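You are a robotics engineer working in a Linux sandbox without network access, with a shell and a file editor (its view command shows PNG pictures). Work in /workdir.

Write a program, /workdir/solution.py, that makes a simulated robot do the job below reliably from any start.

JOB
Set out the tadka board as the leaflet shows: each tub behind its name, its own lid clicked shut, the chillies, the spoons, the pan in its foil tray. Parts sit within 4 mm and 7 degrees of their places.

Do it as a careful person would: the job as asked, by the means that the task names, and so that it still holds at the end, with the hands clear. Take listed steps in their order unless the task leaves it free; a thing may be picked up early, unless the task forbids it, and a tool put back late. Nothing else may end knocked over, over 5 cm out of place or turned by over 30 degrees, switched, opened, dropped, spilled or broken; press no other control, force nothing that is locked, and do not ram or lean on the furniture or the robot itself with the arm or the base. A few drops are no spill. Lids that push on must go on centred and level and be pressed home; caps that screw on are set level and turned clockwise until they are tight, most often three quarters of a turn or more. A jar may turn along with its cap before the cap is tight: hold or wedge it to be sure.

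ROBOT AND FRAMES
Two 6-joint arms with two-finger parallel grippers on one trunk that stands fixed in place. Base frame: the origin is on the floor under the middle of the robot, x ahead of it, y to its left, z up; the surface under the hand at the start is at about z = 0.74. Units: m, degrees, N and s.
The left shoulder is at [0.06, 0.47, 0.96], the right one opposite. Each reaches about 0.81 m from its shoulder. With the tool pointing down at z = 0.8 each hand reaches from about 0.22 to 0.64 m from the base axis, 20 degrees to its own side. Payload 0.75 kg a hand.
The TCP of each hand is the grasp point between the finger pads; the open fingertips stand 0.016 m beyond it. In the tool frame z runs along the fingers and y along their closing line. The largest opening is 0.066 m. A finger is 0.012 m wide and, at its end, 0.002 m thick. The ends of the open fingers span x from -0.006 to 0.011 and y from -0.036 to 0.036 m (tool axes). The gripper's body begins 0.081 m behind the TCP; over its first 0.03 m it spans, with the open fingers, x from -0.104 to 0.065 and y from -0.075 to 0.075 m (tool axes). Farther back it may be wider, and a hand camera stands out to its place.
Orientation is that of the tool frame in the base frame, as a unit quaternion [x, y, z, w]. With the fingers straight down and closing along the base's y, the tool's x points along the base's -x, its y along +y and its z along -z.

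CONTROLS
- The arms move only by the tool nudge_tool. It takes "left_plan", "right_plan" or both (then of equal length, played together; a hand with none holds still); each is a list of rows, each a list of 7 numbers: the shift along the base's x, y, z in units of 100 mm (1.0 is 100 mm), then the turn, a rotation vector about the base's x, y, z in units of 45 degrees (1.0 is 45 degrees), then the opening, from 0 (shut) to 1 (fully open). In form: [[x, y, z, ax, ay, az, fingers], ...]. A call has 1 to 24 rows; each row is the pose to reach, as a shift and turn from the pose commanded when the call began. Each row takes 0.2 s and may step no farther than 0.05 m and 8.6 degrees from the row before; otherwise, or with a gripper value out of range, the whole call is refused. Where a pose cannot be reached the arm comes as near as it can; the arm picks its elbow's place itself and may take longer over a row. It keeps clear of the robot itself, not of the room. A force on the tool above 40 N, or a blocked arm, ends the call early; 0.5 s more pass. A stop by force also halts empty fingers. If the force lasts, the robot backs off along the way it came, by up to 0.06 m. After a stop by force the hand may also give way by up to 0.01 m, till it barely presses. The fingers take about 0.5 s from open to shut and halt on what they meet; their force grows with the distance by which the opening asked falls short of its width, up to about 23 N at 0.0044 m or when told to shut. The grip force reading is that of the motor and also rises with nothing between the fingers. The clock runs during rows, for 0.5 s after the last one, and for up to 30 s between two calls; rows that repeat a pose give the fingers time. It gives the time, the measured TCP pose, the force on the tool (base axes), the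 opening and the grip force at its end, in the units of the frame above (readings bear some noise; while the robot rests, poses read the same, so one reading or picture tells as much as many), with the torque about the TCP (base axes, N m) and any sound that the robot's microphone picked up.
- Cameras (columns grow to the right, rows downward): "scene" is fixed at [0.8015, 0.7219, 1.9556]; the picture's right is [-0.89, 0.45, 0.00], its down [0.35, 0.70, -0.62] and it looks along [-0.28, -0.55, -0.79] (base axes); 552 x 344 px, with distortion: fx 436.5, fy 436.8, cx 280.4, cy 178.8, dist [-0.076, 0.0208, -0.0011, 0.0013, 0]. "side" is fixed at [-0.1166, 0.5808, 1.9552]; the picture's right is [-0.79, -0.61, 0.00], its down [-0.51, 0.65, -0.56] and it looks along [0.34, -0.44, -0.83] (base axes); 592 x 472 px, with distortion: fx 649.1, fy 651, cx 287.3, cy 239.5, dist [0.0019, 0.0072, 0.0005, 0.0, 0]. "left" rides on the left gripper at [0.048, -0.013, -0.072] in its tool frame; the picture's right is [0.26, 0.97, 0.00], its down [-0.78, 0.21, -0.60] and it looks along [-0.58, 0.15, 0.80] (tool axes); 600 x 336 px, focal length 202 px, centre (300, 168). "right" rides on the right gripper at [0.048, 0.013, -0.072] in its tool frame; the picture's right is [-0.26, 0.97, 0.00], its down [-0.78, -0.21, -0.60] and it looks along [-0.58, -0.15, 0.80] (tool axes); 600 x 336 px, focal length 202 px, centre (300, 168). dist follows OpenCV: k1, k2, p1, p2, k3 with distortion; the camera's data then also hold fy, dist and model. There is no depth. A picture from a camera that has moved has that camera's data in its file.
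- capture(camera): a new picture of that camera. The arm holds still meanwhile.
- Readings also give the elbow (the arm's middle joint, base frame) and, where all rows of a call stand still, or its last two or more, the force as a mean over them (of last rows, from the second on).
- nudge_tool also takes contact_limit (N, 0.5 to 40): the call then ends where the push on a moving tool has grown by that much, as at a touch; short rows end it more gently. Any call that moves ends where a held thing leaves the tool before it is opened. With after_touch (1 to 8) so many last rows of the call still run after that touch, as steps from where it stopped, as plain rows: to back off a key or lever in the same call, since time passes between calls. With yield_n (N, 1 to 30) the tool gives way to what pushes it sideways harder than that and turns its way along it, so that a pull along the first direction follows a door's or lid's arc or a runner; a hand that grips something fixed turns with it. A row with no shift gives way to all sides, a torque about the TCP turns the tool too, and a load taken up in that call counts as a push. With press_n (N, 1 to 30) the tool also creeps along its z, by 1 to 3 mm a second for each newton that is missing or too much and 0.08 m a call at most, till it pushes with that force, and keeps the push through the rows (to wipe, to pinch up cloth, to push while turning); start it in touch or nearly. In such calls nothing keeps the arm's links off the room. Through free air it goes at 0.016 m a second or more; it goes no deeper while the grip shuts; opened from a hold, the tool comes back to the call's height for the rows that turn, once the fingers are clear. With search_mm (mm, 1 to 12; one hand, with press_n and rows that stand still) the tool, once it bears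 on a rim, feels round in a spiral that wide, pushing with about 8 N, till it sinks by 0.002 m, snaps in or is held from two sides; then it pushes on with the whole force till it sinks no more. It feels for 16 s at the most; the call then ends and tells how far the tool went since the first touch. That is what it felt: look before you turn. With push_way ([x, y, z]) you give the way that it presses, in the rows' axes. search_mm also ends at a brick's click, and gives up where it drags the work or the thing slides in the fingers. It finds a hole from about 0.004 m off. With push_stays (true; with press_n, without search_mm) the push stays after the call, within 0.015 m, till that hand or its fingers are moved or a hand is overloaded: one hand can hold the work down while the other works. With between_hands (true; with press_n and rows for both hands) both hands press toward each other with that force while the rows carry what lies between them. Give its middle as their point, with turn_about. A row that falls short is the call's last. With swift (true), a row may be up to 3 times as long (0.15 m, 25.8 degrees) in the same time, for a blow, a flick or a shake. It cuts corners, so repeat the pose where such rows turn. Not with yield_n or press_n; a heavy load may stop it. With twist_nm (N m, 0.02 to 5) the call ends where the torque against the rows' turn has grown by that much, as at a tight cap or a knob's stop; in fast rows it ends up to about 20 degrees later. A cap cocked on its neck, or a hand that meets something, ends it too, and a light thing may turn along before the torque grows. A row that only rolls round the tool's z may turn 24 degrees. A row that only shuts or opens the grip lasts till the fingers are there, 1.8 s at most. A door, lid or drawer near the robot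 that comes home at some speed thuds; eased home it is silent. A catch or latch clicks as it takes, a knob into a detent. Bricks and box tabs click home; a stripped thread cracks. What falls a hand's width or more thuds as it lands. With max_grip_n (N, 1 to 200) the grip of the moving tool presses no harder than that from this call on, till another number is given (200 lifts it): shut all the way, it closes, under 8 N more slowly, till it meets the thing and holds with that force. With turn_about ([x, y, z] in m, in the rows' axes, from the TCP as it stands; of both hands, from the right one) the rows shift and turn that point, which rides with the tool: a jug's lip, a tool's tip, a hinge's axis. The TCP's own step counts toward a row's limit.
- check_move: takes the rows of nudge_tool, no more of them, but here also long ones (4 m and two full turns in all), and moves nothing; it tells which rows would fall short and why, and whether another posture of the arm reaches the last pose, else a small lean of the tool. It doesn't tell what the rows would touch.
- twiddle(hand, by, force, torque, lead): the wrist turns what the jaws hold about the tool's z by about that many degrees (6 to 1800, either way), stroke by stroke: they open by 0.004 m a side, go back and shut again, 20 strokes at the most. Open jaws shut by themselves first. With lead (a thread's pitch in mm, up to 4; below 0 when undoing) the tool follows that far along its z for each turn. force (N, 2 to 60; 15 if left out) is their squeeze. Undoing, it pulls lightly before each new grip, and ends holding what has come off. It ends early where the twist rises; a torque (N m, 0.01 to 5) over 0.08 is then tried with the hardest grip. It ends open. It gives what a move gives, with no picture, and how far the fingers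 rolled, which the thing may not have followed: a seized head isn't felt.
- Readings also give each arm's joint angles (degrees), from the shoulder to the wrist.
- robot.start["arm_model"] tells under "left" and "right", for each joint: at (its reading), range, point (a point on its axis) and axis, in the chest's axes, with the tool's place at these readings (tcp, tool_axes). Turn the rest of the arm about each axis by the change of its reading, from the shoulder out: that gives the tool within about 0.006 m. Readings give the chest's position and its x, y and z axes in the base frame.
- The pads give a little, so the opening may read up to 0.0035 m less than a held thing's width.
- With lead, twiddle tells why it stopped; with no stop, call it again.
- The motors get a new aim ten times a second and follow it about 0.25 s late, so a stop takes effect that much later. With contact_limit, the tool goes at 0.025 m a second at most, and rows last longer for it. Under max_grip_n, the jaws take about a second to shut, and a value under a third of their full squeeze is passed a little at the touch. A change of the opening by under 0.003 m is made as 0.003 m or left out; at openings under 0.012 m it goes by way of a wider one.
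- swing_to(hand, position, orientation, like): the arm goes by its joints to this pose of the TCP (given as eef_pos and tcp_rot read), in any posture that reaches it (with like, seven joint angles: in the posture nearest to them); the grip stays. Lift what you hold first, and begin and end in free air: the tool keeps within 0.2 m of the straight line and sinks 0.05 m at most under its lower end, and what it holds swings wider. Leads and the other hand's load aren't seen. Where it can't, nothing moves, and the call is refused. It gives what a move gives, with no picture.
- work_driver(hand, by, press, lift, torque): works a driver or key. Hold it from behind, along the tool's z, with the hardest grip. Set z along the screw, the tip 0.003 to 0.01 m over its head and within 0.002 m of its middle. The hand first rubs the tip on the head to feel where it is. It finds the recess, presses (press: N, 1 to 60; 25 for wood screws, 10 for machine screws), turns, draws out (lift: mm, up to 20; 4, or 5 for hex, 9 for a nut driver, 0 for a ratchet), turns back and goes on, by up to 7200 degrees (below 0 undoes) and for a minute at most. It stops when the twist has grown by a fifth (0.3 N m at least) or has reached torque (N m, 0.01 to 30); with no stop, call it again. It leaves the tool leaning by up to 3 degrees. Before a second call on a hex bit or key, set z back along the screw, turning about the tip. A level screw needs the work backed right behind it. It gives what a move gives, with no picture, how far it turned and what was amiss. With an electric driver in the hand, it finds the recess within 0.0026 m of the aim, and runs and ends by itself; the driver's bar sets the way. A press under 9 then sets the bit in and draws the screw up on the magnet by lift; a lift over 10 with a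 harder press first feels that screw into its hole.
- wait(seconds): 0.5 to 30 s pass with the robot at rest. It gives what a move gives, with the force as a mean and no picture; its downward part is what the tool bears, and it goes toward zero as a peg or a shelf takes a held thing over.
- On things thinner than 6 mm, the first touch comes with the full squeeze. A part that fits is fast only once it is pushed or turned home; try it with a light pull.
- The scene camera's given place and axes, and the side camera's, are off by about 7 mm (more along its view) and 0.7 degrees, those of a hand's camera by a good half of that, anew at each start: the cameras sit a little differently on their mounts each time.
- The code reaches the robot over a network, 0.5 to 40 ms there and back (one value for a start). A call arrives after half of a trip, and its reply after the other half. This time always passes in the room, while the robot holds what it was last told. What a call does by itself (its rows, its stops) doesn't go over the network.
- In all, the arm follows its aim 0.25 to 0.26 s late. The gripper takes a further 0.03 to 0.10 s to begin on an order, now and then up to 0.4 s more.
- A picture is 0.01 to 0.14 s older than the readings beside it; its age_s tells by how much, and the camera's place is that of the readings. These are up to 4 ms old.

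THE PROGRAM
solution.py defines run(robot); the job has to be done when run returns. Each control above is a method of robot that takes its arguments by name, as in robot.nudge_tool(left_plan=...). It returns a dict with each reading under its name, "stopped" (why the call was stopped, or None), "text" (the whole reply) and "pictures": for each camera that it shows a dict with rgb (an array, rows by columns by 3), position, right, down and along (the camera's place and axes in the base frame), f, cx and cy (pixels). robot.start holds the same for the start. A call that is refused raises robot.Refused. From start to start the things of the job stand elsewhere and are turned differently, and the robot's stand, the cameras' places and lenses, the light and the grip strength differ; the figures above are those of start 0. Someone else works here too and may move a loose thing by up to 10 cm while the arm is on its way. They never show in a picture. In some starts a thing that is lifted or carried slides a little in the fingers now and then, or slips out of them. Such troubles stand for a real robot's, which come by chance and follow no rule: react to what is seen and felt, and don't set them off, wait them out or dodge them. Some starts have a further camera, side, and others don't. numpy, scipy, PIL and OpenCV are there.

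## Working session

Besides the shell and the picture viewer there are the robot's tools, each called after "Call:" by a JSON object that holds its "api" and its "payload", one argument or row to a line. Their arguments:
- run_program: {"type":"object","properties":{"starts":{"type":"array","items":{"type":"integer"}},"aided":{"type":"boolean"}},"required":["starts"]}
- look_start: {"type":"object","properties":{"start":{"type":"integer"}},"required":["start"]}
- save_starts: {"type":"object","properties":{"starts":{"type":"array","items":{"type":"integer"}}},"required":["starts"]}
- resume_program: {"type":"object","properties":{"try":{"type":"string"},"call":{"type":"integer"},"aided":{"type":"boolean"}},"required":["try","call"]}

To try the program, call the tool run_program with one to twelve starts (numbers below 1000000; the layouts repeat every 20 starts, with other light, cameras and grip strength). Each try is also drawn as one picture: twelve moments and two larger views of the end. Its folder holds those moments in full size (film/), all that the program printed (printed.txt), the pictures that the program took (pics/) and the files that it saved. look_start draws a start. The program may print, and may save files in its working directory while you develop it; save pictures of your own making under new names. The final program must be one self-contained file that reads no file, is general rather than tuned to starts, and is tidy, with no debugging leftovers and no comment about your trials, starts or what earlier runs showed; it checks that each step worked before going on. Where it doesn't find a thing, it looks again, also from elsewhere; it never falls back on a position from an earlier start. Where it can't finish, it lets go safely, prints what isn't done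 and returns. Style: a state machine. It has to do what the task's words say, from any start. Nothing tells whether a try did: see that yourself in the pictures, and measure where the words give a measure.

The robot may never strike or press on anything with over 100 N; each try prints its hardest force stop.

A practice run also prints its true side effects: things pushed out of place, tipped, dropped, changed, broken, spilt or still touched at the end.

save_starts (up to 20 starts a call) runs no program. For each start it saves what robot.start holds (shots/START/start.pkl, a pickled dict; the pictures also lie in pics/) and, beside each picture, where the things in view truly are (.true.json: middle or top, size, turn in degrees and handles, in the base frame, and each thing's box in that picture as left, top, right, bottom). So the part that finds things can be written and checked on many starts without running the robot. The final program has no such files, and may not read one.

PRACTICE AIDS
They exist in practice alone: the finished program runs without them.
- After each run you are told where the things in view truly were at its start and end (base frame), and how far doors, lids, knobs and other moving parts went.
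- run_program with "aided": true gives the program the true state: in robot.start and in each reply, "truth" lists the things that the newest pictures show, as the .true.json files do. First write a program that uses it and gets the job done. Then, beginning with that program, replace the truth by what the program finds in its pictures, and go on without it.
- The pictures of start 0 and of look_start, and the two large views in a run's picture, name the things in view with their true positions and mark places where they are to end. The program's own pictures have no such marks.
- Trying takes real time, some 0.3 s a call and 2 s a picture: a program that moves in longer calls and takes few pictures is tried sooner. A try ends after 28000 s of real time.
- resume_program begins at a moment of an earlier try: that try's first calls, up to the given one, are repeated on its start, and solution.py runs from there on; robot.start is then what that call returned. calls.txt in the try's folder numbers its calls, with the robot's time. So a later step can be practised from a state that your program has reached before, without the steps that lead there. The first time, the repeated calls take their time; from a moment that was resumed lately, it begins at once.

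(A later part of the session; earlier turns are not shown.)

View /workdir/view/p.png

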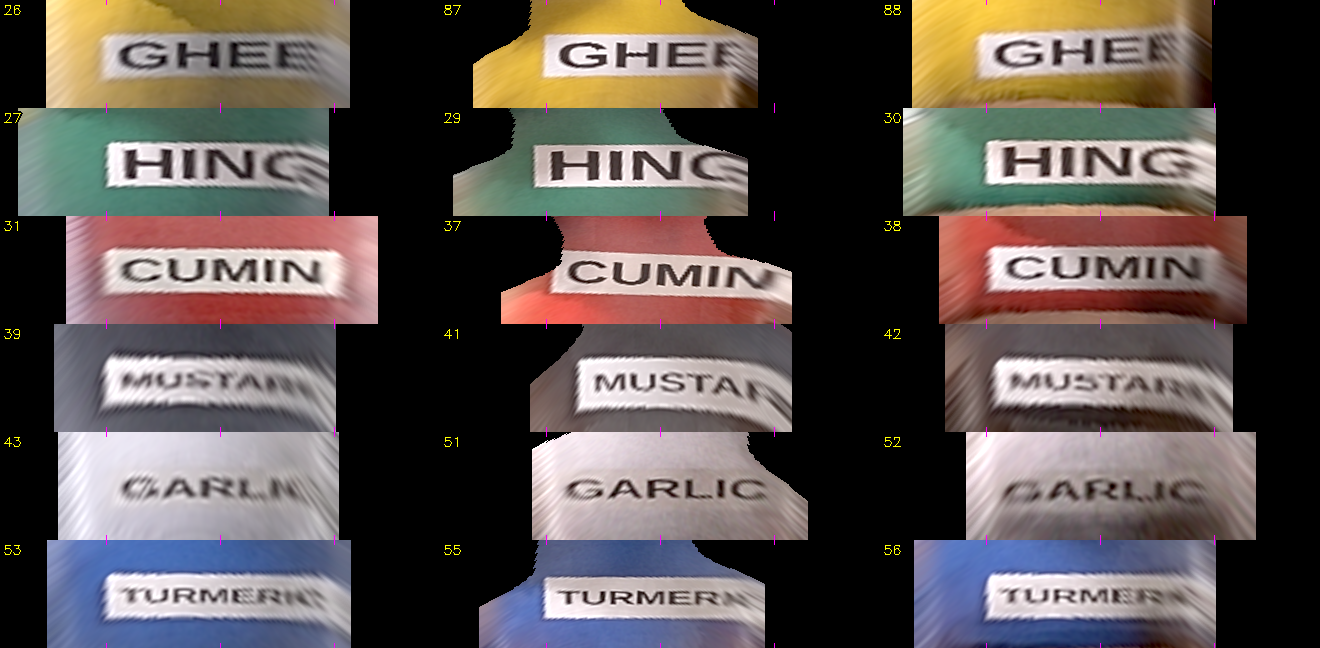

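```bash
cd /workdir/dev && python3 - <<'E'
from util import *
import lib
R='014_start40'; f=Chilli('c',0); B=pose([.376,-.018,BOARD_TOP],rot_z(-91*DEG))
end={'left':(.433,.096,1),'middle':(.428,.054,-1),'right':(.429,.014,-1)}; st={'left':(.401,.198,-94),'middle':(.453,.203,-85),'right':(.505,.207,-76)}
V={n:vw(R,n) for n in (116,124,129,128,133,138,250,251)}
for ch,c in (((.2,-.6,-.2),.12),((.5,-.7,0),.12),((.7,-.8,0),.1),((.7,-.7,0),.08),((.8,-.7,-.1),.08),((.6,-.9,.1),.1)):
    f.paint=Paint(ch,(-30,12),(.15,.8),c); out=[]
    for n,nm in ((116,'left'),(124,'middle'),(129,'right'),(128,'middle'),(133,'right'),(138,'left'),(251,'left'),(251,'middle'),(251,'right')):
        v=V[n]; on=n not in(116,124,129)
        t=(end if on else st)[nm]; T=pose([t[0],t[1],.768 if on else .749],rot_z(t[2]*DEG))
        if on: T=v.r['board']@inverse(B)@T
        ft=fit_outline([v],f.shape,T,spread([0,0,8*DEG],[4*MM,4*MM,.6*MM]),search=12,tries=2); d=inverse(T)@ft.place
        out.append(f'{ft.share:.2f}({d[0,3]*1e3:.1f},{d[1,3]*1e3:.1f},{yaw_of(d)/DEG:.0f})')
    print(ch,*out)
E
```

```text
(0.2, -0.6, -0.2) 0.80(0.2,-0.6,2) 0.94(0.3,0.4,-0) 0.00(0.0,0.0,0) 0.75(-0.6,-0.2,-0) 0.77(-1.4,-0.7,0) 0.76(-0.8,-0.3,-1) 0.47(-0.2,0.6,-3) 0.74(-0.5,-0.9,0) 0.79(-1.2,-0.6,-0)
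(0.5, -0.7, 0) 0.78(0.3,-1.8,4) 0.92(0.4,0.4,-0) 0.00(0.0,0.0,0) 0.79(-0.5,-0.2,-0) 0.85(-1.5,-0.5,-0) 0.76(-1.1,-0.3,-1) 0.55(2.6,1.3,0) 0.77(-0.5,-0.8,0) 0.81(-1.3,-0.6,0)
(0.7, -0.8, 0) 0.70(0.1,-0.5,2) 0.92(0.3,0.4,-0) 0.00(0.0,0.0,0) 0.87(-0.5,-0.2,-0) 0.88(-1.5,-0.5,0) 0.78(-0.8,-0.3,-1) 0.57(-0.0,0.6,-3) 0.83(-0.5,-0.7,-0) 0.83(-1.3,-0.6,0)
(0.7, -0.7, 0) 0.70(0.1,-0.5,1) 0.94(0.4,0.4,-0) 0.00(0.0,0.0,0) 0.79(-0.6,-0.2,-0) 0.88(-1.5,-0.6,0) 0.79(-0.7,-0.3,-1) 0.62(-0.0,0.6,-3) 0.79(-0.5,-0.6,-0) 0.79(-1.4,-0.6,0)
(0.8, -0.7, -0.1) 0.70(0.1,-0.5,1) 0.94(0.4,0.4,-0) 0.00(0.0,0.0,0) 0.83(-0.5,-0.2,-0) 0.88(-1.5,-0.6,0) 0.78(-0.8,-0.3,-1) 0.57(0.0,0.6,-3) 0.83(-0.5,-0.7,-0) 0.79(-1.4,-0.6,-0)
(0.6, -0.9, 0.1) 0.80(0.2,-0.6,2) 0.94(0.3,0.4,-0) 0.00(0.0,0.0,0) 0.79(-0.5,-0.2,-0) 0.85(-1.5,-0.5,-0) 0.74(-0.8,-0.3,-1) 0.57(-0.1,0.6,-3) 0.81(-0.6,-0.7,-0) 0.81(-1.2,-0.6,0)
```

```bash
cd /workdir/dev && python3 - <<'E'
from ed import sub
sub('45_','''

class Scene:''','''

TABLE_SOLID = Solid(pose((0.5, 0, 0)), (1.0, 2.0, TABLE))
TRUNK = Solid(pose((0, 0, TABLE)), (0.35, 1.3, 0.095))


class Scene:''')
sub('45_','''self.board.solids()[2:] + self.keep_out''','''self.board.solids()[2:] + self.keep_out''')
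sub('45_','''        self.keep_out = []
''','''        self.keep_out = [TRUNK]
''')
sub('45_','''        table = Solid(pose((0.5, 0, 0)), (1.0, 2.0, TABLE))
        return [table, ''','''        return [TABLE_SOLID, ''')
sub('45_','''        self.keep_out = [Solid(''','''        self.keep_out = [TRUNK, Solid(''')
sub('55_',''' for y in np.arange(-12, 9) * 0.01 if x > 0.36]
        places = [place for place, room in zip(places, self.room(places)) if room > 3 * MM]
        scores = [self.handiness(place) for place in places]
        least = 1.25 * self.handiness(start)
''',''' for y in np.arange(-12, 9) * 0.01]
        places = [place for place, room in zip(places, self.room(places)) if room > 3 * MM]
        scores = [self.handiness(place) for place in places]
        least = 1.25 * self.handiness(start)
''')
sub('55_','''        shares = []
''','''        shares, pan = [], self.scene.pan
        if TRUNK.distance(np.vstack([apply(board @ pan.goal, pan.points), apply(board, self.RIM)])).min() < 18 * MM:
            return 0.0
''')
sub('45_','''        fit = max((fit_thing(thing, spun(thing.place, turn * DEG, thing.centre), views, solids, 20, leeway)
                   for turn in thing.swivels), key=lambda fit: fit.merit)
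''','''        fit = fit_thing(thing, thing.place, views, solids, 20, leeway)
''')
sub('26_','''    swivels = (0,)                              # by how many degrees a touch may have turned it
''','')
sub('26_','''    any_yaw = large = False
''','''    swivels = (0,)                              # by how many degrees the shutting fingers may turn it
    any_yaw = large = False
''')
sub('26_','''    swivels = (0, -16, 16, -32, 32)
''','''    swivels = range(-54, 55, 9)
''')
sub('26_','''cost=abs(skew) / 40)]
    girth, gape, squeeze = 18.2 * MM, 38 * MM, 4.0''','''cost=math.sqrt(abs(skew) / 25))]
    girth, gape, squeeze = 18.2 * MM, 36 * MM, 4.0''')
sub('26_','''    girth, gape, squeeze = 2.5 * MM, 14 * MM, 4.0
''','''    girth, gape, squeeze = 2.5 * MM, 14 * MM, 4.0
    swivels = range(-15, 16, 3)
''')
sub('60_','''    def see_held(self):
        """Looks how the part lies in the fingers now."""
        arm, part = self.transfer.arm, self.part
        part.place = arm.tool @ self.held
        view = self.look(arm)
        tool = arm.tool
        axes = np.kron(np.eye(2), tool[:3, :3])
        leeway = axes @ spread(np.array([1.2, 4, 1.2]) * DEG, np.array([3, 0.6, 3]) * MM) @ axes.T
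        fit = fit_outline([view], part.shape, tool @ self.taken, leeway, apply(tool, FINGERTIP), 20, tries=3)
        if fit.share > 0.6 and fit.seen > 12:
            self.held = inverse(tool) @ (part.read_label(fit.place, [view], []) if isinstance(part, Tub) else fit.place)
''','''    def see_held(self, swivels=(0,)):
        """Looks how the part lies in the fingers now."""
        arm, part = self.transfer.arm, self.part
        part.place = arm.tool @ self.held
        view = self.look(arm)
        tool, tip = arm.tool, apply(arm.tool, FINGERTIP)
        axes = np.kron(np.eye(2), tool[:3, :3])
        leeway = axes @ spread(np.array([1.2, 4, 1.2]) * DEG, np.array([3, 0.6, 3]) * MM) @ axes.T
        leeway[2, 2] += (np.ptp(part.swivels) * DEG / 15) ** 2
        fit = max((fit_outline([view], part.shape, spun(tool @ self.taken, turn * DEG, tip), leeway, tip, 20, tries=3)
                   for turn in swivels), key=lambda fit: fit.merit)
        if fit.share > 0.6 and fit.seen > 12:
            self.held = inverse(tool) @ (part.read_label(fit.place, [view], []) if isinstance(part, Tub) else fit.place)
''')
sub('60_','''        if not arm.settle(tool, 1.6 * MM, 2 * MM, tries=2):
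''','''        if not (arm.settle(tool, 1.6 * MM, 2 * MM, tries=2) or arm.settle(tool, 3 * MM, 3.5 * MM, tries=1)):
''')
sub('60_','''        self.held = twisted(inverse(grasp), off, np.zeros(3))
        if len(part.swivels) > 1 and self.scene.refit(part, [self.look(arm)]):
            self.held = inverse(arm.tool) @ part.place
        self.taken, self.transfer.origin = self.held, inverse(self.scene.board.place) @ part.place
''','''        self.held = self.taken = twisted(inverse(grasp), off, np.zeros(3))
        if len(part.swivels) > 1:
            self.see_held(part.swivels)
            self.taken, part.place = self.held, arm.tool @ self.held
        self.transfer.origin = inverse(self.scene.board.place) @ part.place
''')
sub('/workdir/dev/trace.py','''def _held(s,b,r):
    if b is not None: f=_FITS[-1];''','''def _held(s,b,r,*a):
    if b is None: _FITS.clear()
    if b is not None: f=max((f for f in _FITS if norm(f.centre-apply(s.transfer.arm.tool,FINGERTIP))<.03),key=lambda f:f.merit);''')
sub('/workdir/dev/trace.py','''board {_FITS[-2].share:.2f}/{_FITS[-2].seen}''','''board {_FITS[0].share:.2f}/{_FITS[0].seen}''')
sub('/workdir/dev/trace.py','''del _FITS[:-4]''','''del _FITS[:-30]''')
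sub('/workdir/dev/build.py',"+open(sys.argv[1]).read()","+'\\n'.join(open(f).read() for f in sys.argv[1:])")
E
cat > ../exp/x1.py <<'E'
Tub.squeeze=Lid.squeeze=40
_bb=Job.bring_board
def _x(s):
    if not s.tries['x']:
        s.tries['x']=1
        for t in s.scene.tubs:
            for h in (-40,0,40):
                s.part=t; s.look_at(t.centre,yaw_of(t.place)+math.pi/2+h*DEG,0.125,(35,25,45))
        s.part=None
        for p in s.scene.parts:
            if p not in (s.scene.tubs[2],s.scene.lids[2],s.scene.foil,s.scene.pan,s.scene.chillies[2]): s.tries[p]=MOST_TRIES
    return _bb(s)
Job.bring_board=_x
E
cd /workdir && python3 dev/build.py dev/trace.py exp/x1.py && python3 -c "import solution"
```

```text
(no output)
```

Call:
{"api": "run_program", "payload": {
  "starts": [41],
  "aided": true
}}

```text
start 41: the program ran to its end; ended at 632 s after 493 calls; force stops 0; side effects: none; picture: runs/015_start41/film.png
truly, at the start (base frame, m): tadka board middle [0.483, 0.03, 0.771], turned -87.0 degrees; ghee tub middle [0.607, -0.195, 0.773], turned -90.0 degrees; hing tub middle [0.527, -0.195, 0.773], turned -90.0 degrees; cumin tub middle [0.607, -0.355, 0.773], turned -90.0 degrees; mustard tub middle [0.527, -0.275, 0.773], turned -90.0 degrees; garlic tub middle [0.539, -0.364, 0.773], turned 158.0 degrees; turmeric tub middle [0.596, -0.288, 0.773], turned 118.0 degrees; large ghee spoon middle [0.609, 0.313, 0.818], turned -92.0 degrees; medium cumin spoon middle [0.61, 0.417, 0.811], turned -92.0 degrees; small hing spoon middle [0.606, 0.366, 0.806], turned -92.0 degrees; foil drip tray middle [0.505, 0.426, 0.762], turned -92.0 degrees; black tadka pan middle [0.377, 0.386, 0.77], turned -84.0 degrees; whole chilli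 middle [0.433, 0.294, 0.755], turned -101.0 degrees; whole chilli middle [0.485, 0.291, 0.755], turned -92.0 degrees; whole chilli middle [0.538, 0.289, 0.755], turned -83.0 degrees; yellow lid middle [0.367, -0.275, 0.755], turned 90.0 degrees
truly, at the end (base frame, m): tadka board middle [0.408, 0.003, 0.771], turned -90.0 degrees; ghee tub middle [0.607, -0.195, 0.773], turned -90.0 degrees; hing tub middle [0.527, -0.195, 0.773], turned -90.0 degrees; cumin tub middle [0.422, -0.034, 0.776], turned -94.0 degrees; mustard tub middle [0.527, -0.275, 0.773], turned -90.0 degrees; garlic tub middle [0.539, -0.364, 0.773], turned 157.0 degrees; turmeric tub middle [0.613, -0.263, 0.773], turned 119.0 degrees; large ghee spoon middle [0.609, 0.313, 0.818], turned -92.0 degrees; medium cumin spoon middle [0.61, 0.417, 0.811], turned -92.0 degrees; small hing spoon middle [0.605, 0.366, 0.806], turned -92.0 degrees; foil drip tray middle [0.347, 0.075, 0.77], turned 177.0 degrees; black tadka pan middle [0.299, 0.076, 0.778], turned -179.0 degrees; whole chilli middle [0.46, 0.035, 0.774], turned 0.0 degrees; whole chilli middle [0.485, 0.291, 0.755], turned -92.0 degrees; whole chilli middle [0.538, 0.289, 0.755], turned -83.0 degrees; yellow lid middle [0.367, -0.275, 0.755], turned 90.0 degrees
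Not done: ghee tub, hing tub, mustard tub, garlic tub, turmeric tub, yellow lid, green lid, black lid, white lid, blue lid, left chilli, middle chilli, medium spoon, small spoon, large spoon, pan
```

```bash
cd /workdir && cat > dev/lg.sh <<'E'
#!/bin/bash
grep -v "^PLAN\|^APPROACH\|^CARRY\|^SET_DOWN\|^CHECK" /workdir/runs/$1*/log.txt | cut -c1-160
E
chmod +x dev/lg.sh; dev/lg.sh 015 | head -90
```

```text
SURVEY  #0 t0
  loosen 100.0
  missing [] cpu 37
  board 0.483 0.027 -87.2 cpu 37
BRING_BOARD  #85 t191
  loosen 8.0
  board 0.408 0.002 -89.8 cpu 2
BRING_BOARD  #114 t238
  board 0.408 0.002 -89.8 cpu 0
  right head 14->15 lean 20 off 0mm 0d cpu 0.4
  refit cumin tub p43 ok 0.95/57 change r[-0.  0.  2.] s[-0.   0.2  0.7] doubt 8
GRASP cumin tub #117 t246
  w 40.5 g 30.5
  held p44 0.95/42 r[-2.5 -0.4 -6.5] s[ 0.7  0.4 -1.1] w 40.5 board 0.93/244 doubt 14
  held p45 0.90/42 r[-2.3  0.1 -5. ] s[ 0.8  0.5 -1.2] w 40.5 board 0.97/201 doubt 11
  lower [0. 0.] -> 15.5 r[ 0.4 -0.2  0.1] s[0.  1.3 0. ] [0.6, 1.2, -0.5]
  held p46 0.91/43 r[-2.6  1.7 -5.9] s[ 0.6  0.5 -1.3] w 40.5 board 0.96/184 doubt 10
  lower [0.  1.2] -> 17.5 r[ 0.5 -0.3  0.1] s[2.1 1.6 0. ] [-0.9, -1.8, -0.5]
  held p47 0.95/41 r[-2.  -0.8 -4.1] s[ 0.7  0.3 -0.9] w 40.5 board 0.93/214 doubt 10
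  held p48 0.88/43 r[-2.4  1.  -6. ] s[ 0.6  0.4 -1.4] w 40.5 board 0.94/209 doubt 11
  held p49 0.88/42 r[-1.8 -0.8 -3.5] s[ 1.   0.5 -1.3] w 40.5 board 0.96/188 doubt 11
  lower [ 0.  -1.2] -> 0.3 r[ 0.2 -0.1  0.1] s[-0.5  0.6  0. ] [-1.7, -1.8, 2.9]
  refit cumin tub p50 ok 0.88/34 change r[-0. -0.  3.] s[ 0.5 -0.5 -0.2] miss r[0.1 0.2 3.1] s[-0.3  0.  -0.2] doubt 15
  right head -0->-45 lean 10 off 0mm 45d cpu 0.7
  refit red lid p51 ok 0.93/60 change r[-0. -0.  0.] s[ 0.4 -0.1 -0.3] 
GRASP red lid #163 t286
  w 46.5 g 30.2
  held p52 0.91/45 r[ 0.7 -2.2 -0.2] s[0.8 0.3 0.2] w 46.5 board 0.97/294 
  held p53 0.78/46 r[-0.2 -1.9  0. ] s[0.2 0.  0.6] w 46.5 board 0.96/305 
  lower [0. 0.] -> 1.7 r[ 0.3 -0.2 -0.2] s[1.2 1.6 0. ] [0.7, 1.2, 1.1]
  refit red lid p54 ok 0.88/60 change r[-0. -0. -0.] s[-0.1 -1.9  0.3] miss r[ 0.3  0.2 44.8] s[0.2 1.2 0.3] 
PRESS red lid #184 t306
  push 10 r[-0.  -0.6  0.5] s[-0.1  0.7  0.1] [3.2, 6.2, 16.5] 
  push 16 r[-0.3 -0.9  0.7] s[-0.3  0.5 -0.3] [-0.1, 1.5, 20.3] 
  push 22 r[-0.5 -1.1  0.8] s[-0.1  1.3 -1.1] [2.9, 5.9, 29.8] snap
  refit red lid p55 ok 0.96/46 change r[-0. -0.  0.] s[0.4 1.1 0.2] miss r[ 0.3  0.2 44.8] s[-0.9  1.6 -1.6] 
  left head -102->0 lean 10 off 0mm 0d cpu 0.3
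  refit right chilli p56 ok 0.98/53 change r[ 0.  -0.   0.3] s[-0.  -0.2 -0.3] 
GRASP right chilli #197 t328
  held p57 0.97/30 r[-0.2  1.2 -1.4] s[-0.9  0.1  0.6] w 18.0 board 0.86/325 
  w 18.0 g 5.3
  held p58 0.90/30 r[-0.1  1.6 -0.5] s[ 0.1 -0.1 -0. ] w 18.0 board 0.99/249 
  held p59 0.87/30 r[-0.2 -0.3 -0.8] s[-1.1 -0.2  1.7] w 18.0 board 0.98/218 
  lower [0. 0.] -> 4.8 r[-0.4 -0.3 -0.1] s[ 0.4 -0.7  0. ] [-3.3, 3.5, 0.5]
  refit right chilli p60 ok 0.70/54 change r[ 0.   0.  -0.4] s[-1.7 -0.3 -0.3] miss r[ 0.3 -0.4 -0.4] s[ 1.2 -1.2 -0.3] 
  left head -60->-150 lean 20 off 0mm 0d cpu 1.5
  refit foil tray p62 ok 0.73/196 change r[-0. -0.  0.] s[-0.5  0.   0.5] 
GRASP foil tray #219 t355
  held p63 0.79/63 r[-0.7 -2.   2.9] s[-1.4  0.6  0.3] w 2.1 board 0.89/431 
  w 1.8 g 16.4
  held p64 0.89/65 r[-1.1 -2.   0.8] s[0.9 0.5 1.7] w 1.8 board 0.99/156 
  held p65 0.86/65 r[-0.8 -2.2  0.9] s[1.1 0.5 2. ] w 1.8 board 0.99/151 
  lower [0. 0.] -> -0.5 r[0.2 0.2 0.2] s[ 0.3  0.5 -0. ] [-1.6, 1.9, 3.0]
  refit foil tray p67 ok 0.68/142 0.74/141 change r[-0. -0. -0.] s[-0.8 -2.7  0.2] miss r[-0.2  0.2  0.2] s[ 2.2 -0.8  0.2] 
  left head 11->-180 lean 10 off 0mm 0d cpu 0.2
  refit pan p69 FAIL 0.52/223 0.52/223 change r[0. 0. 0.] s[0. 0. 0.] 
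  LOST pan
FIND pan #243 t388
  search pan [373. 432. 748.] tilt 0
  missing [] cpu 1
  left head -85->-180 lean 10 off 0mm 0d cpu 0.1
  refit pan p74 ok 0.93/219 change r[0. 0. 0.] s[ 0.2 -0.1 -0.7] 
GRASP pan #254 t404
  w 21.3 g 29.5
  held p75 0.95/61 r[-0.1  0.7 -0.5] s[-0.2 -0.5  0.4] w 21.3 board 0.96/96 
  held p76 0.93/61 r[-0.1  0.7 -0.5] s[-0.2 -0.4  0.4] w 21.3 board 0.94/93 
  lower [0. 0.] -> -0.4 r[-0.2 -0.2  0.1] s[-0.5 -0.9  0. ] [-0.1, 0.6, 1.6]
  refit pan p78 ok 0.53/221 0.67/213 change r[ 0.9 -6.1  2.4] s[ 3.3 -0.1  7.5] miss r[6.3 0.7 2.5] s[1.  3.  7.5] 
  left head -177->-180 lean 4 off 0mm 0d cpu 0.1
  refit pan p80 ok 0.82/213 change r[ 0.   0.  -2.6] s[ 0.1  0.  -0.1] miss r[ 6.3  0.6 -0.2] s[1.  3.1 7.4] 
GRASP pan #277 t428
  w 21.3 g 29.7
  held p81 0.97/61 r[ 0.  -0.3  0.3] s[-0.2 -0.5 -0. ] w 21.3 board 0.96/97 
  held p82 0.97/61 r[-0.  -0.3  0.3] s[-0.2 -0.5 -0. ] w 21.3 board 0.94/103 
  lower [0. 0.] -> 0.3 r[-0.1 -0.2 -0.4] s[-0.6 -0.6  0. ] [-2.8, 3.1, 0.6]
  refit pan p84 ok 0.45/221 0.83/214 change r[ 1.8 -5.1  0.4] s[2.3 0.8 6.4] miss r[5.3 1.7 0. ] s[0.4 1.9 6.4] 
  left head -180->-180 lean 5 off 0mm 0d cpu 0.1
  refit pan p86 ok 0.77/215 change r[ 0. -0.  0.] s[0.4 0.1 0.5] miss r[5.3 1.7 0. ] s[0.3 2.2 6.9] 
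GRASP pan #303 t451
  w 21.3 g 30.1
  held p87 0.93/60 r[-0.   0.3  0.8] s[ 0.2 -0.4  0.1] w 21.3 board 0.97/100 
  held p88 0.95/59 r[-0.   0.2  0.8] s[ 0.1 -0.4  0.1] w 21.3 board 0.95/96 
  lower [0. 0.] -> -0.5 r[-0.4 -0.2 -0.3] s[-0.6 -2.6  0. ] [-1.4, 0.3, 1.8]
  refit pan p90 ok 0.45/220 0.79/213 change r[ 1.3 -5.3  0.7] s[2.4 1.7 6.5] miss r[5.5 0.9 0.4] s[1.7 2.  6.5] 
  left head -179->-180 lean 5 off 0mm 0d cpu 0.1
  refit pan p92 ok 0.78/215 change r[ 0. -0.  0.] s[0.4 0.2 0.3] miss r[5.5 0.9 0.4] s[1.5 2.4 6.8] 
GRASP pan #329 t473
  w 21.3 g 29.6
  held p93 0.95/61 r[0.  0.4 0.5] s[-0.5 -0.4  0.4] w 21.3 board 0.96/102 
  held p94 0.95/61 r[0.  0.4 0.5] s[-0.5 -0.4  0.4] w 21.3 board 0.95/96 
```

```bash
cd /workdir/dev && python3 - <<'E'
from util import *
R,L,F=rec('015_start41')
last={}
for i,(n,a,r) in enumerate(L):
    if i>300: break
    for t in r.get('truth') or []:
        if 'foil' in t['name'] or 'pan' in t['name']:
            k=(tuple(np.round(t['centre'],4)),t['yaw'],t.get('tilt'))
            if last.get(t['name'])!=k: print(i,n,t['name'][:9],k[0],k[1:], t['size'] if i==0 else '',[x for x in t if x not in('name','centre','yaw','tilt','size','box')]); last[t['name']]=k
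ims=[]
for n in (67,69,76,77,78):
    v=vw('015_start41',n); im=upright(canvas(v,.85,.7)); text(im,str(n)); ims.append(im)
sheet('p',ims,3)
E
```

```text
0 start foil drip (np.float64(0.505), np.float64(0.426), np.float64(0.762)) (-92.0, 0) [0.122, 0.122, 0.027] ['foot_top_z']
0 start black tad (np.float64(0.377), np.float64(0.386), np.float64(0.77)) (-84.0, 0) [0.201, 0.106, 0.043] ['foot_top_z', 'handles']
222 nudge_tool foil drip (np.float64(0.507), np.float64(0.428), np.float64(0.763)) (-93.0, 0)  ['foot_top_z']
224 nudge_tool foil drip (np.float64(0.503), np.float64(0.427), np.float64(0.779)) (-93.0, 1)  ['foot_top_z']
225 nudge_tool foil drip (np.float64(0.345), np.float64(0.075), np.float64(0.792)) (180.0, 2)  ['foot_top_z']
227 nudge_tool foil drip (np.float64(0.346), np.float64(0.075), np.float64(0.788)) (-180.0, 4)  ['foot_top_z']
229 nudge_tool foil drip (np.float64(0.346), np.float64(0.075), np.float64(0.781)) (-179.0, 4)  ['foot_top_z']
230 nudge_tool foil drip (np.float64(0.347), np.float64(0.075), np.float64(0.777)) (-180.0, 4)  ['foot_top_z']
231 nudge_tool foil drip (np.float64(0.347), np.float64(0.076), np.float64(0.772)) (-180.0, 5)  ['foot_top_z']
232 nudge_tool foil drip (np.float64(0.347), np.float64(0.076), np.float64(0.772)) (180.0, 6)  ['foot_top_z']
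233 nudge_tool foil drip (np.float64(0.347), np.float64(0.076), np.float64(0.771)) (179.0, 5)  ['foot_top_z']
234 nudge_tool foil drip (np.float64(0.347), np.float64(0.075), np.float64(0.771)) (179.0, 5)  ['foot_top_z']
258 nudge_tool black tad (np.float64(0.378), np.float64(0.386), np.float64(0.792)) (-83.0, 0)  ['foot_top_z', 'handles']
259 nudge_tool black tad (np.float64(0.299), np.float64(0.077), np.float64(0.817)) (-179.0, 0)  ['foot_top_z', 'handles']
261 nudge_tool black tad (np.float64(0.3), np.float64(0.075), np.float64(0.807)) (-179.0, 1)  ['foot_top_z', 'handles']
263 nudge_tool black tad (np.float64(0.301), np.float64(0.075), np.float64(0.803)) (-179.0, 1)  ['foot_top_z', 'handles']
264 nudge_tool black tad (np.float64(0.301), np.float64(0.075), np.float64(0.797)) (-179.0, 1)  ['foot_top_z', 'handles']
265 nudge_tool black tad (np.float64(0.301), np.float64(0.075), np.float64(0.791)) (-179.0, 1)  ['foot_top_z', 'handles']
266 nudge_tool black tad (np.float64(0.301), np.float64(0.074), np.float64(0.78)) (-180.0, 5)  ['foot_top_z', 'handles']
267 nudge_tool foil drip (np.float64(0.347), np.float64(0.075), np.float64(0.771)) (179.0, 6)  ['foot_top_z']
267 nudge_tool black tad (np.float64(0.301), np.float64(0.074), np.float64(0.779)) (-180.0, 5)  ['foot_top_z', 'handles']
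268 nudge_tool foil drip (np.float64(0.347), np.float64(0.075), np.float64(0.771)) (179.0, 5)  ['foot_top_z']
280 nudge_tool foil drip (np.float64(0.347), np.float64(0.075), np.float64(0.771)) (179.0, 6)  ['foot_top_z']
280 nudge_tool black tad (np.float64(0.301), np.float64(0.074), np.float64(0.778)) (-180.0, 6)  ['foot_top_z', 'handles']
281 nudge_tool foil drip (np.float64(0.347), np.float64(0.075), np.float64(0.771)) (179.0, 5)  ['foot_top_z']
281 nudge_tool black tad (np.float64(0.3), np.float64(0.076), np.float64(0.796)) (-180.0, 5)  ['foot_top_z', 'handles']
282 nudge_tool black tad (np.float64(0.3), np.float64(0.077), np.float64(0.818)) (-180.0, 1)  ['foot_top_z', 'handles']
284 nudge_tool black tad (np.float64(0.301), np.float64(0.074), np.float64(0.807)) (-179.0, 1)  ['foot_top_z', 'handles']
285 nudge_tool black tad (np.float64(0.301), np.float64(0.075), np.float64(0.806)) (-179.0, 1)  ['foot_top_z', 'handles']
286 nudge_tool black tad (np.float64(0.301), np.float64(0.076), np.float64(0.806)) (-179.0, 1)  ['foot_top_z', 'handles']
287 nudge_tool black tad (np.float64(0.301), np.float64(0.075), np.float64(0.807)) (-179.0, 1)  ['foot_top_z', 'handles']
289 nudge_tool black tad (np.float64(0.302), np.float64(0.075), np.float64(0.804)) (-179.0, 0)  ['foot_top_z', 'handles']
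290 nudge_tool black tad (np.float64(0.301), np.float64(0.075), np.float64(0.797)) (-179.0, 1)  ['foot_top_z', 'handles']
291 nudge_tool black tad (np.float64(0.301), np.float64(0.075), np.float64(0.794)) (-179.0, 0)  ['foot_top_z', 'handles']
292 nudge_tool foil drip (np.float64(0.347), np.float64(0.075), np.float64(0.771)) (178.0, 5)  ['foot_top_z']
292 nudge_tool black tad (np.float64(0.301), np.float64(0.074), np.float64(0.78)) (-179.0, 4)  ['foot_top_z', 'handles']
293 nudge_tool black tad (np.float64(0.301), np.float64(0.074), np.float64(0.78)) (-179.0, 5)  ['foot_top_z', 'handles']
294 nudge_tool black tad (np.float64(0.301), np.float64(0.074), np.float64(0.779)) (-179.0, 5)  ['foot_top_z', 'handles']
```

View /workdir/view/p.png

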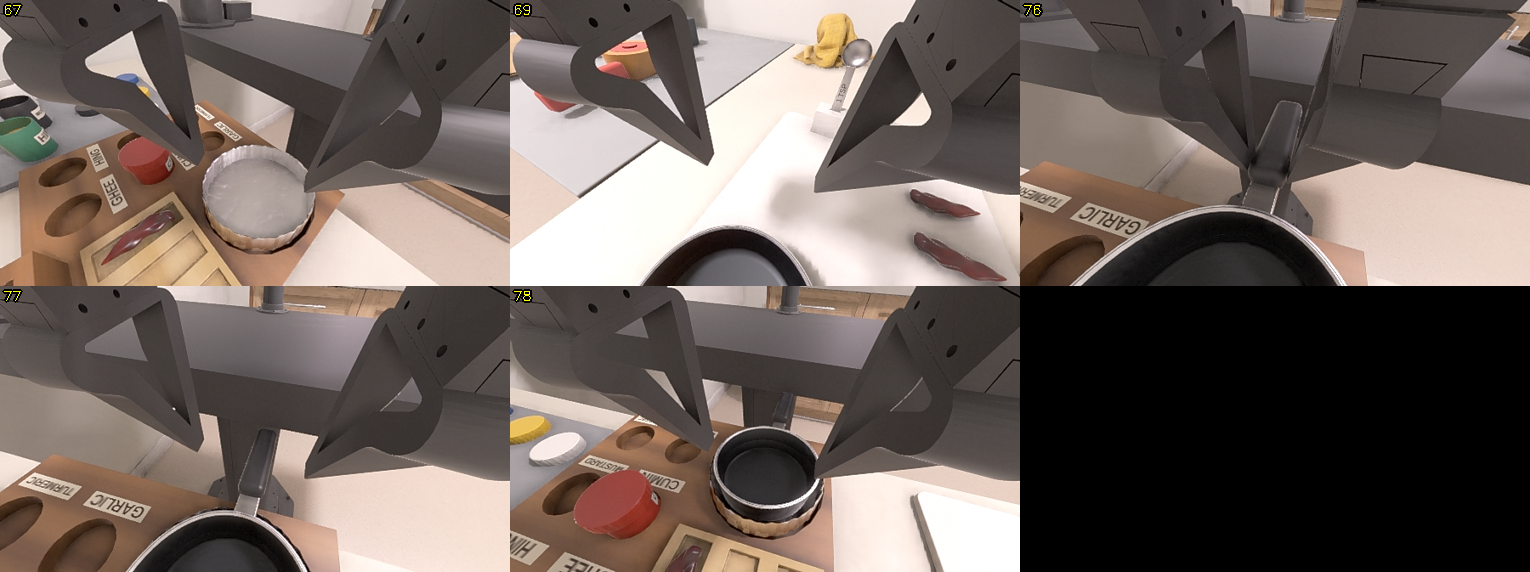

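```bash
cd /workdir && sed -n '1,4p;212,220p' runs/015_start41/calls.txt | cut -c1-150; cat > dev/resume.py <<'E'
"""resume.py RUN 'part' [nth]: writes exp/res.py with the job's state before that part is planned"""
import sys,base64
from util import *
run=os.path.basename(glob.glob(f'/workdir/runs/{sys.argv[1]}*')[0]); S=pickle.load(open(f'/workdir/runs/{run}/snap.pkl','rb'))
ks=[k for k,s in enumerate(S) if s[2]=='plan' and snap(run,k).part.name==sys.argv[2]] if not sys.argv[2].isdigit() else [k for k,s in enumerate(S) if s[0]==int(sys.argv[2])]
k=ks[int(sys.argv[3]) if len(sys.argv)>3 else 0]
open('/workdir/exp/res.py','w').write(f'RESUME={base64.b64encode(S[k][3])!r}\n'); print(run,'call',S[k][0],len(S[k][3]))
E
cd dev && python3 resume.py 015 'foil tray'; python3 - <<'E'
from util import *
R='015_start41'; ims=[]
L=rec(R)[1]; tr={t['name'].split()[0]:t for t in L[0][2]['truth'] if 'tub' in t['name']}
cal=snap(R,1).calibration
for n in range(21,39):
    v=vw(R,n,cal); r=v.r; th=make(r['part']); t=tr[r['part'].split()[0]]
    for q in L[r['call']][2].get('truth') or []:
        if q['name']==t['name']: t=q
    f=fit_outline([v],th.shape,truth_pose(t),spread(0,[3*MM,3*MM,.5*MM]),search=15,tries=2)
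    im=unroll(v,f.place); text(im,f'{n} {f.share:.2f} {(f.place-truth_pose(t))[:3,3]*1000}'); ims.append(im)
sheet('p',ims,3)
E
```

```text
1 2.0 s nudge_tool
2 3.7 s nudge_tool
3 3.8 s capture
4 6.8 s nudge_tool
212 345.4 s nudge_tool
213 346.8 s nudge_tool
214 348.6 s nudge_tool
215 348.6 s capture
216 353.6 s nudge_tool
217 353.7 s capture
218 355.1 s nudge_tool
219 355.1 s capture
220 359.3 s nudge_tool
015_start41 call 215 126985Traceback (most recent call last):
  File "<stdin>", line 6, in <module>
  File "/workdir/dev/util.py", line 92, in make
    if 'tub' in name: return Tub(COL[name.split()[0]])
       ^^^^^^^^^^^^^
TypeError: argument of type 'NoneType' is not iterable
```

View /workdir/view/p.png

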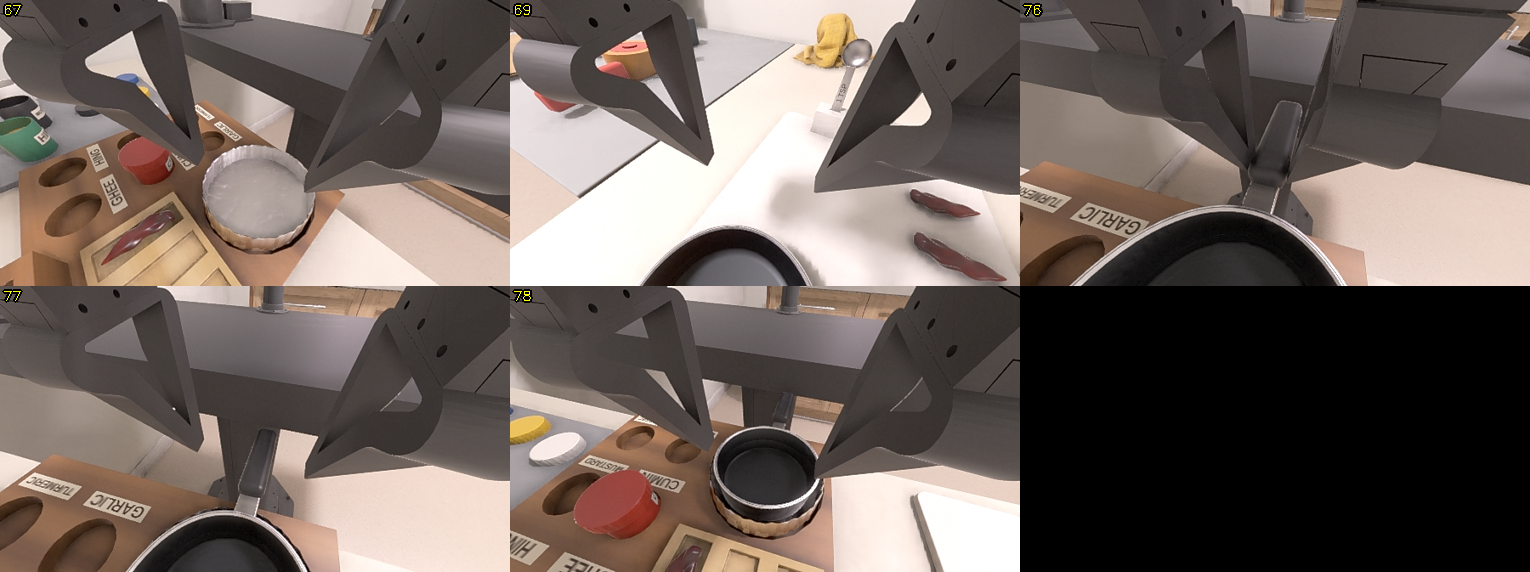

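```bash
cd /workdir && wc -l src/*.py && ls dev exp runs
```

```text
   183 src/10_geometry.py
   356 src/20_vision.py
    72 src/24_gripper.py
    42 src/25_board.py
   315 src/26_things.py
   331 src/30_arm.py
    76 src/40_find.py
   131 src/45_scene.py
   136 src/50_plan.py
    82 src/55_drag.py
   415 src/60_job.py
  2139 total
dev:
__pycache__
b1.py
ba.pkl
ba_board.py
build.py
ed.py
err1.pkl
err1.py
err2.py
f1.py
f10.py
f11.py
f2.py
f3.py
f4.py
f5.py
f6.py
f7.py
f8.py
f9.py
fric.py
fric2.py
g1.py
g2.py
g3.py
grip1.py
grip2.py
grip3.py
grip4.py
grip5.py
h1.py
harness.py
k.py
lg.sh
lib.py
p1.py
p2.py
p3.py
p4.py
p5.py
p6.py
p7.py
p8.py
recal.py
resume.py
sh2.py
sh3.py
sh4.py
sh5.py
shape1.py
st.py
st2.py
sv1.py
trace.py
util.py

exp:
cal1.py
close1.py
common.py
m1.py
m2.py
res.py
stair.py
survey1.py
x1.py

runs:
002_start15
003_start0
004_start0
005_start0
006_start20
006_start44
007_start20
008_start20
009_start20
009_start35
010_start10
010_start13
010_start14
010_start15
010_start17
010_start19
010_start29
010_start6
011_start0
012_start0
013_start40
014_start40
015_start41
```

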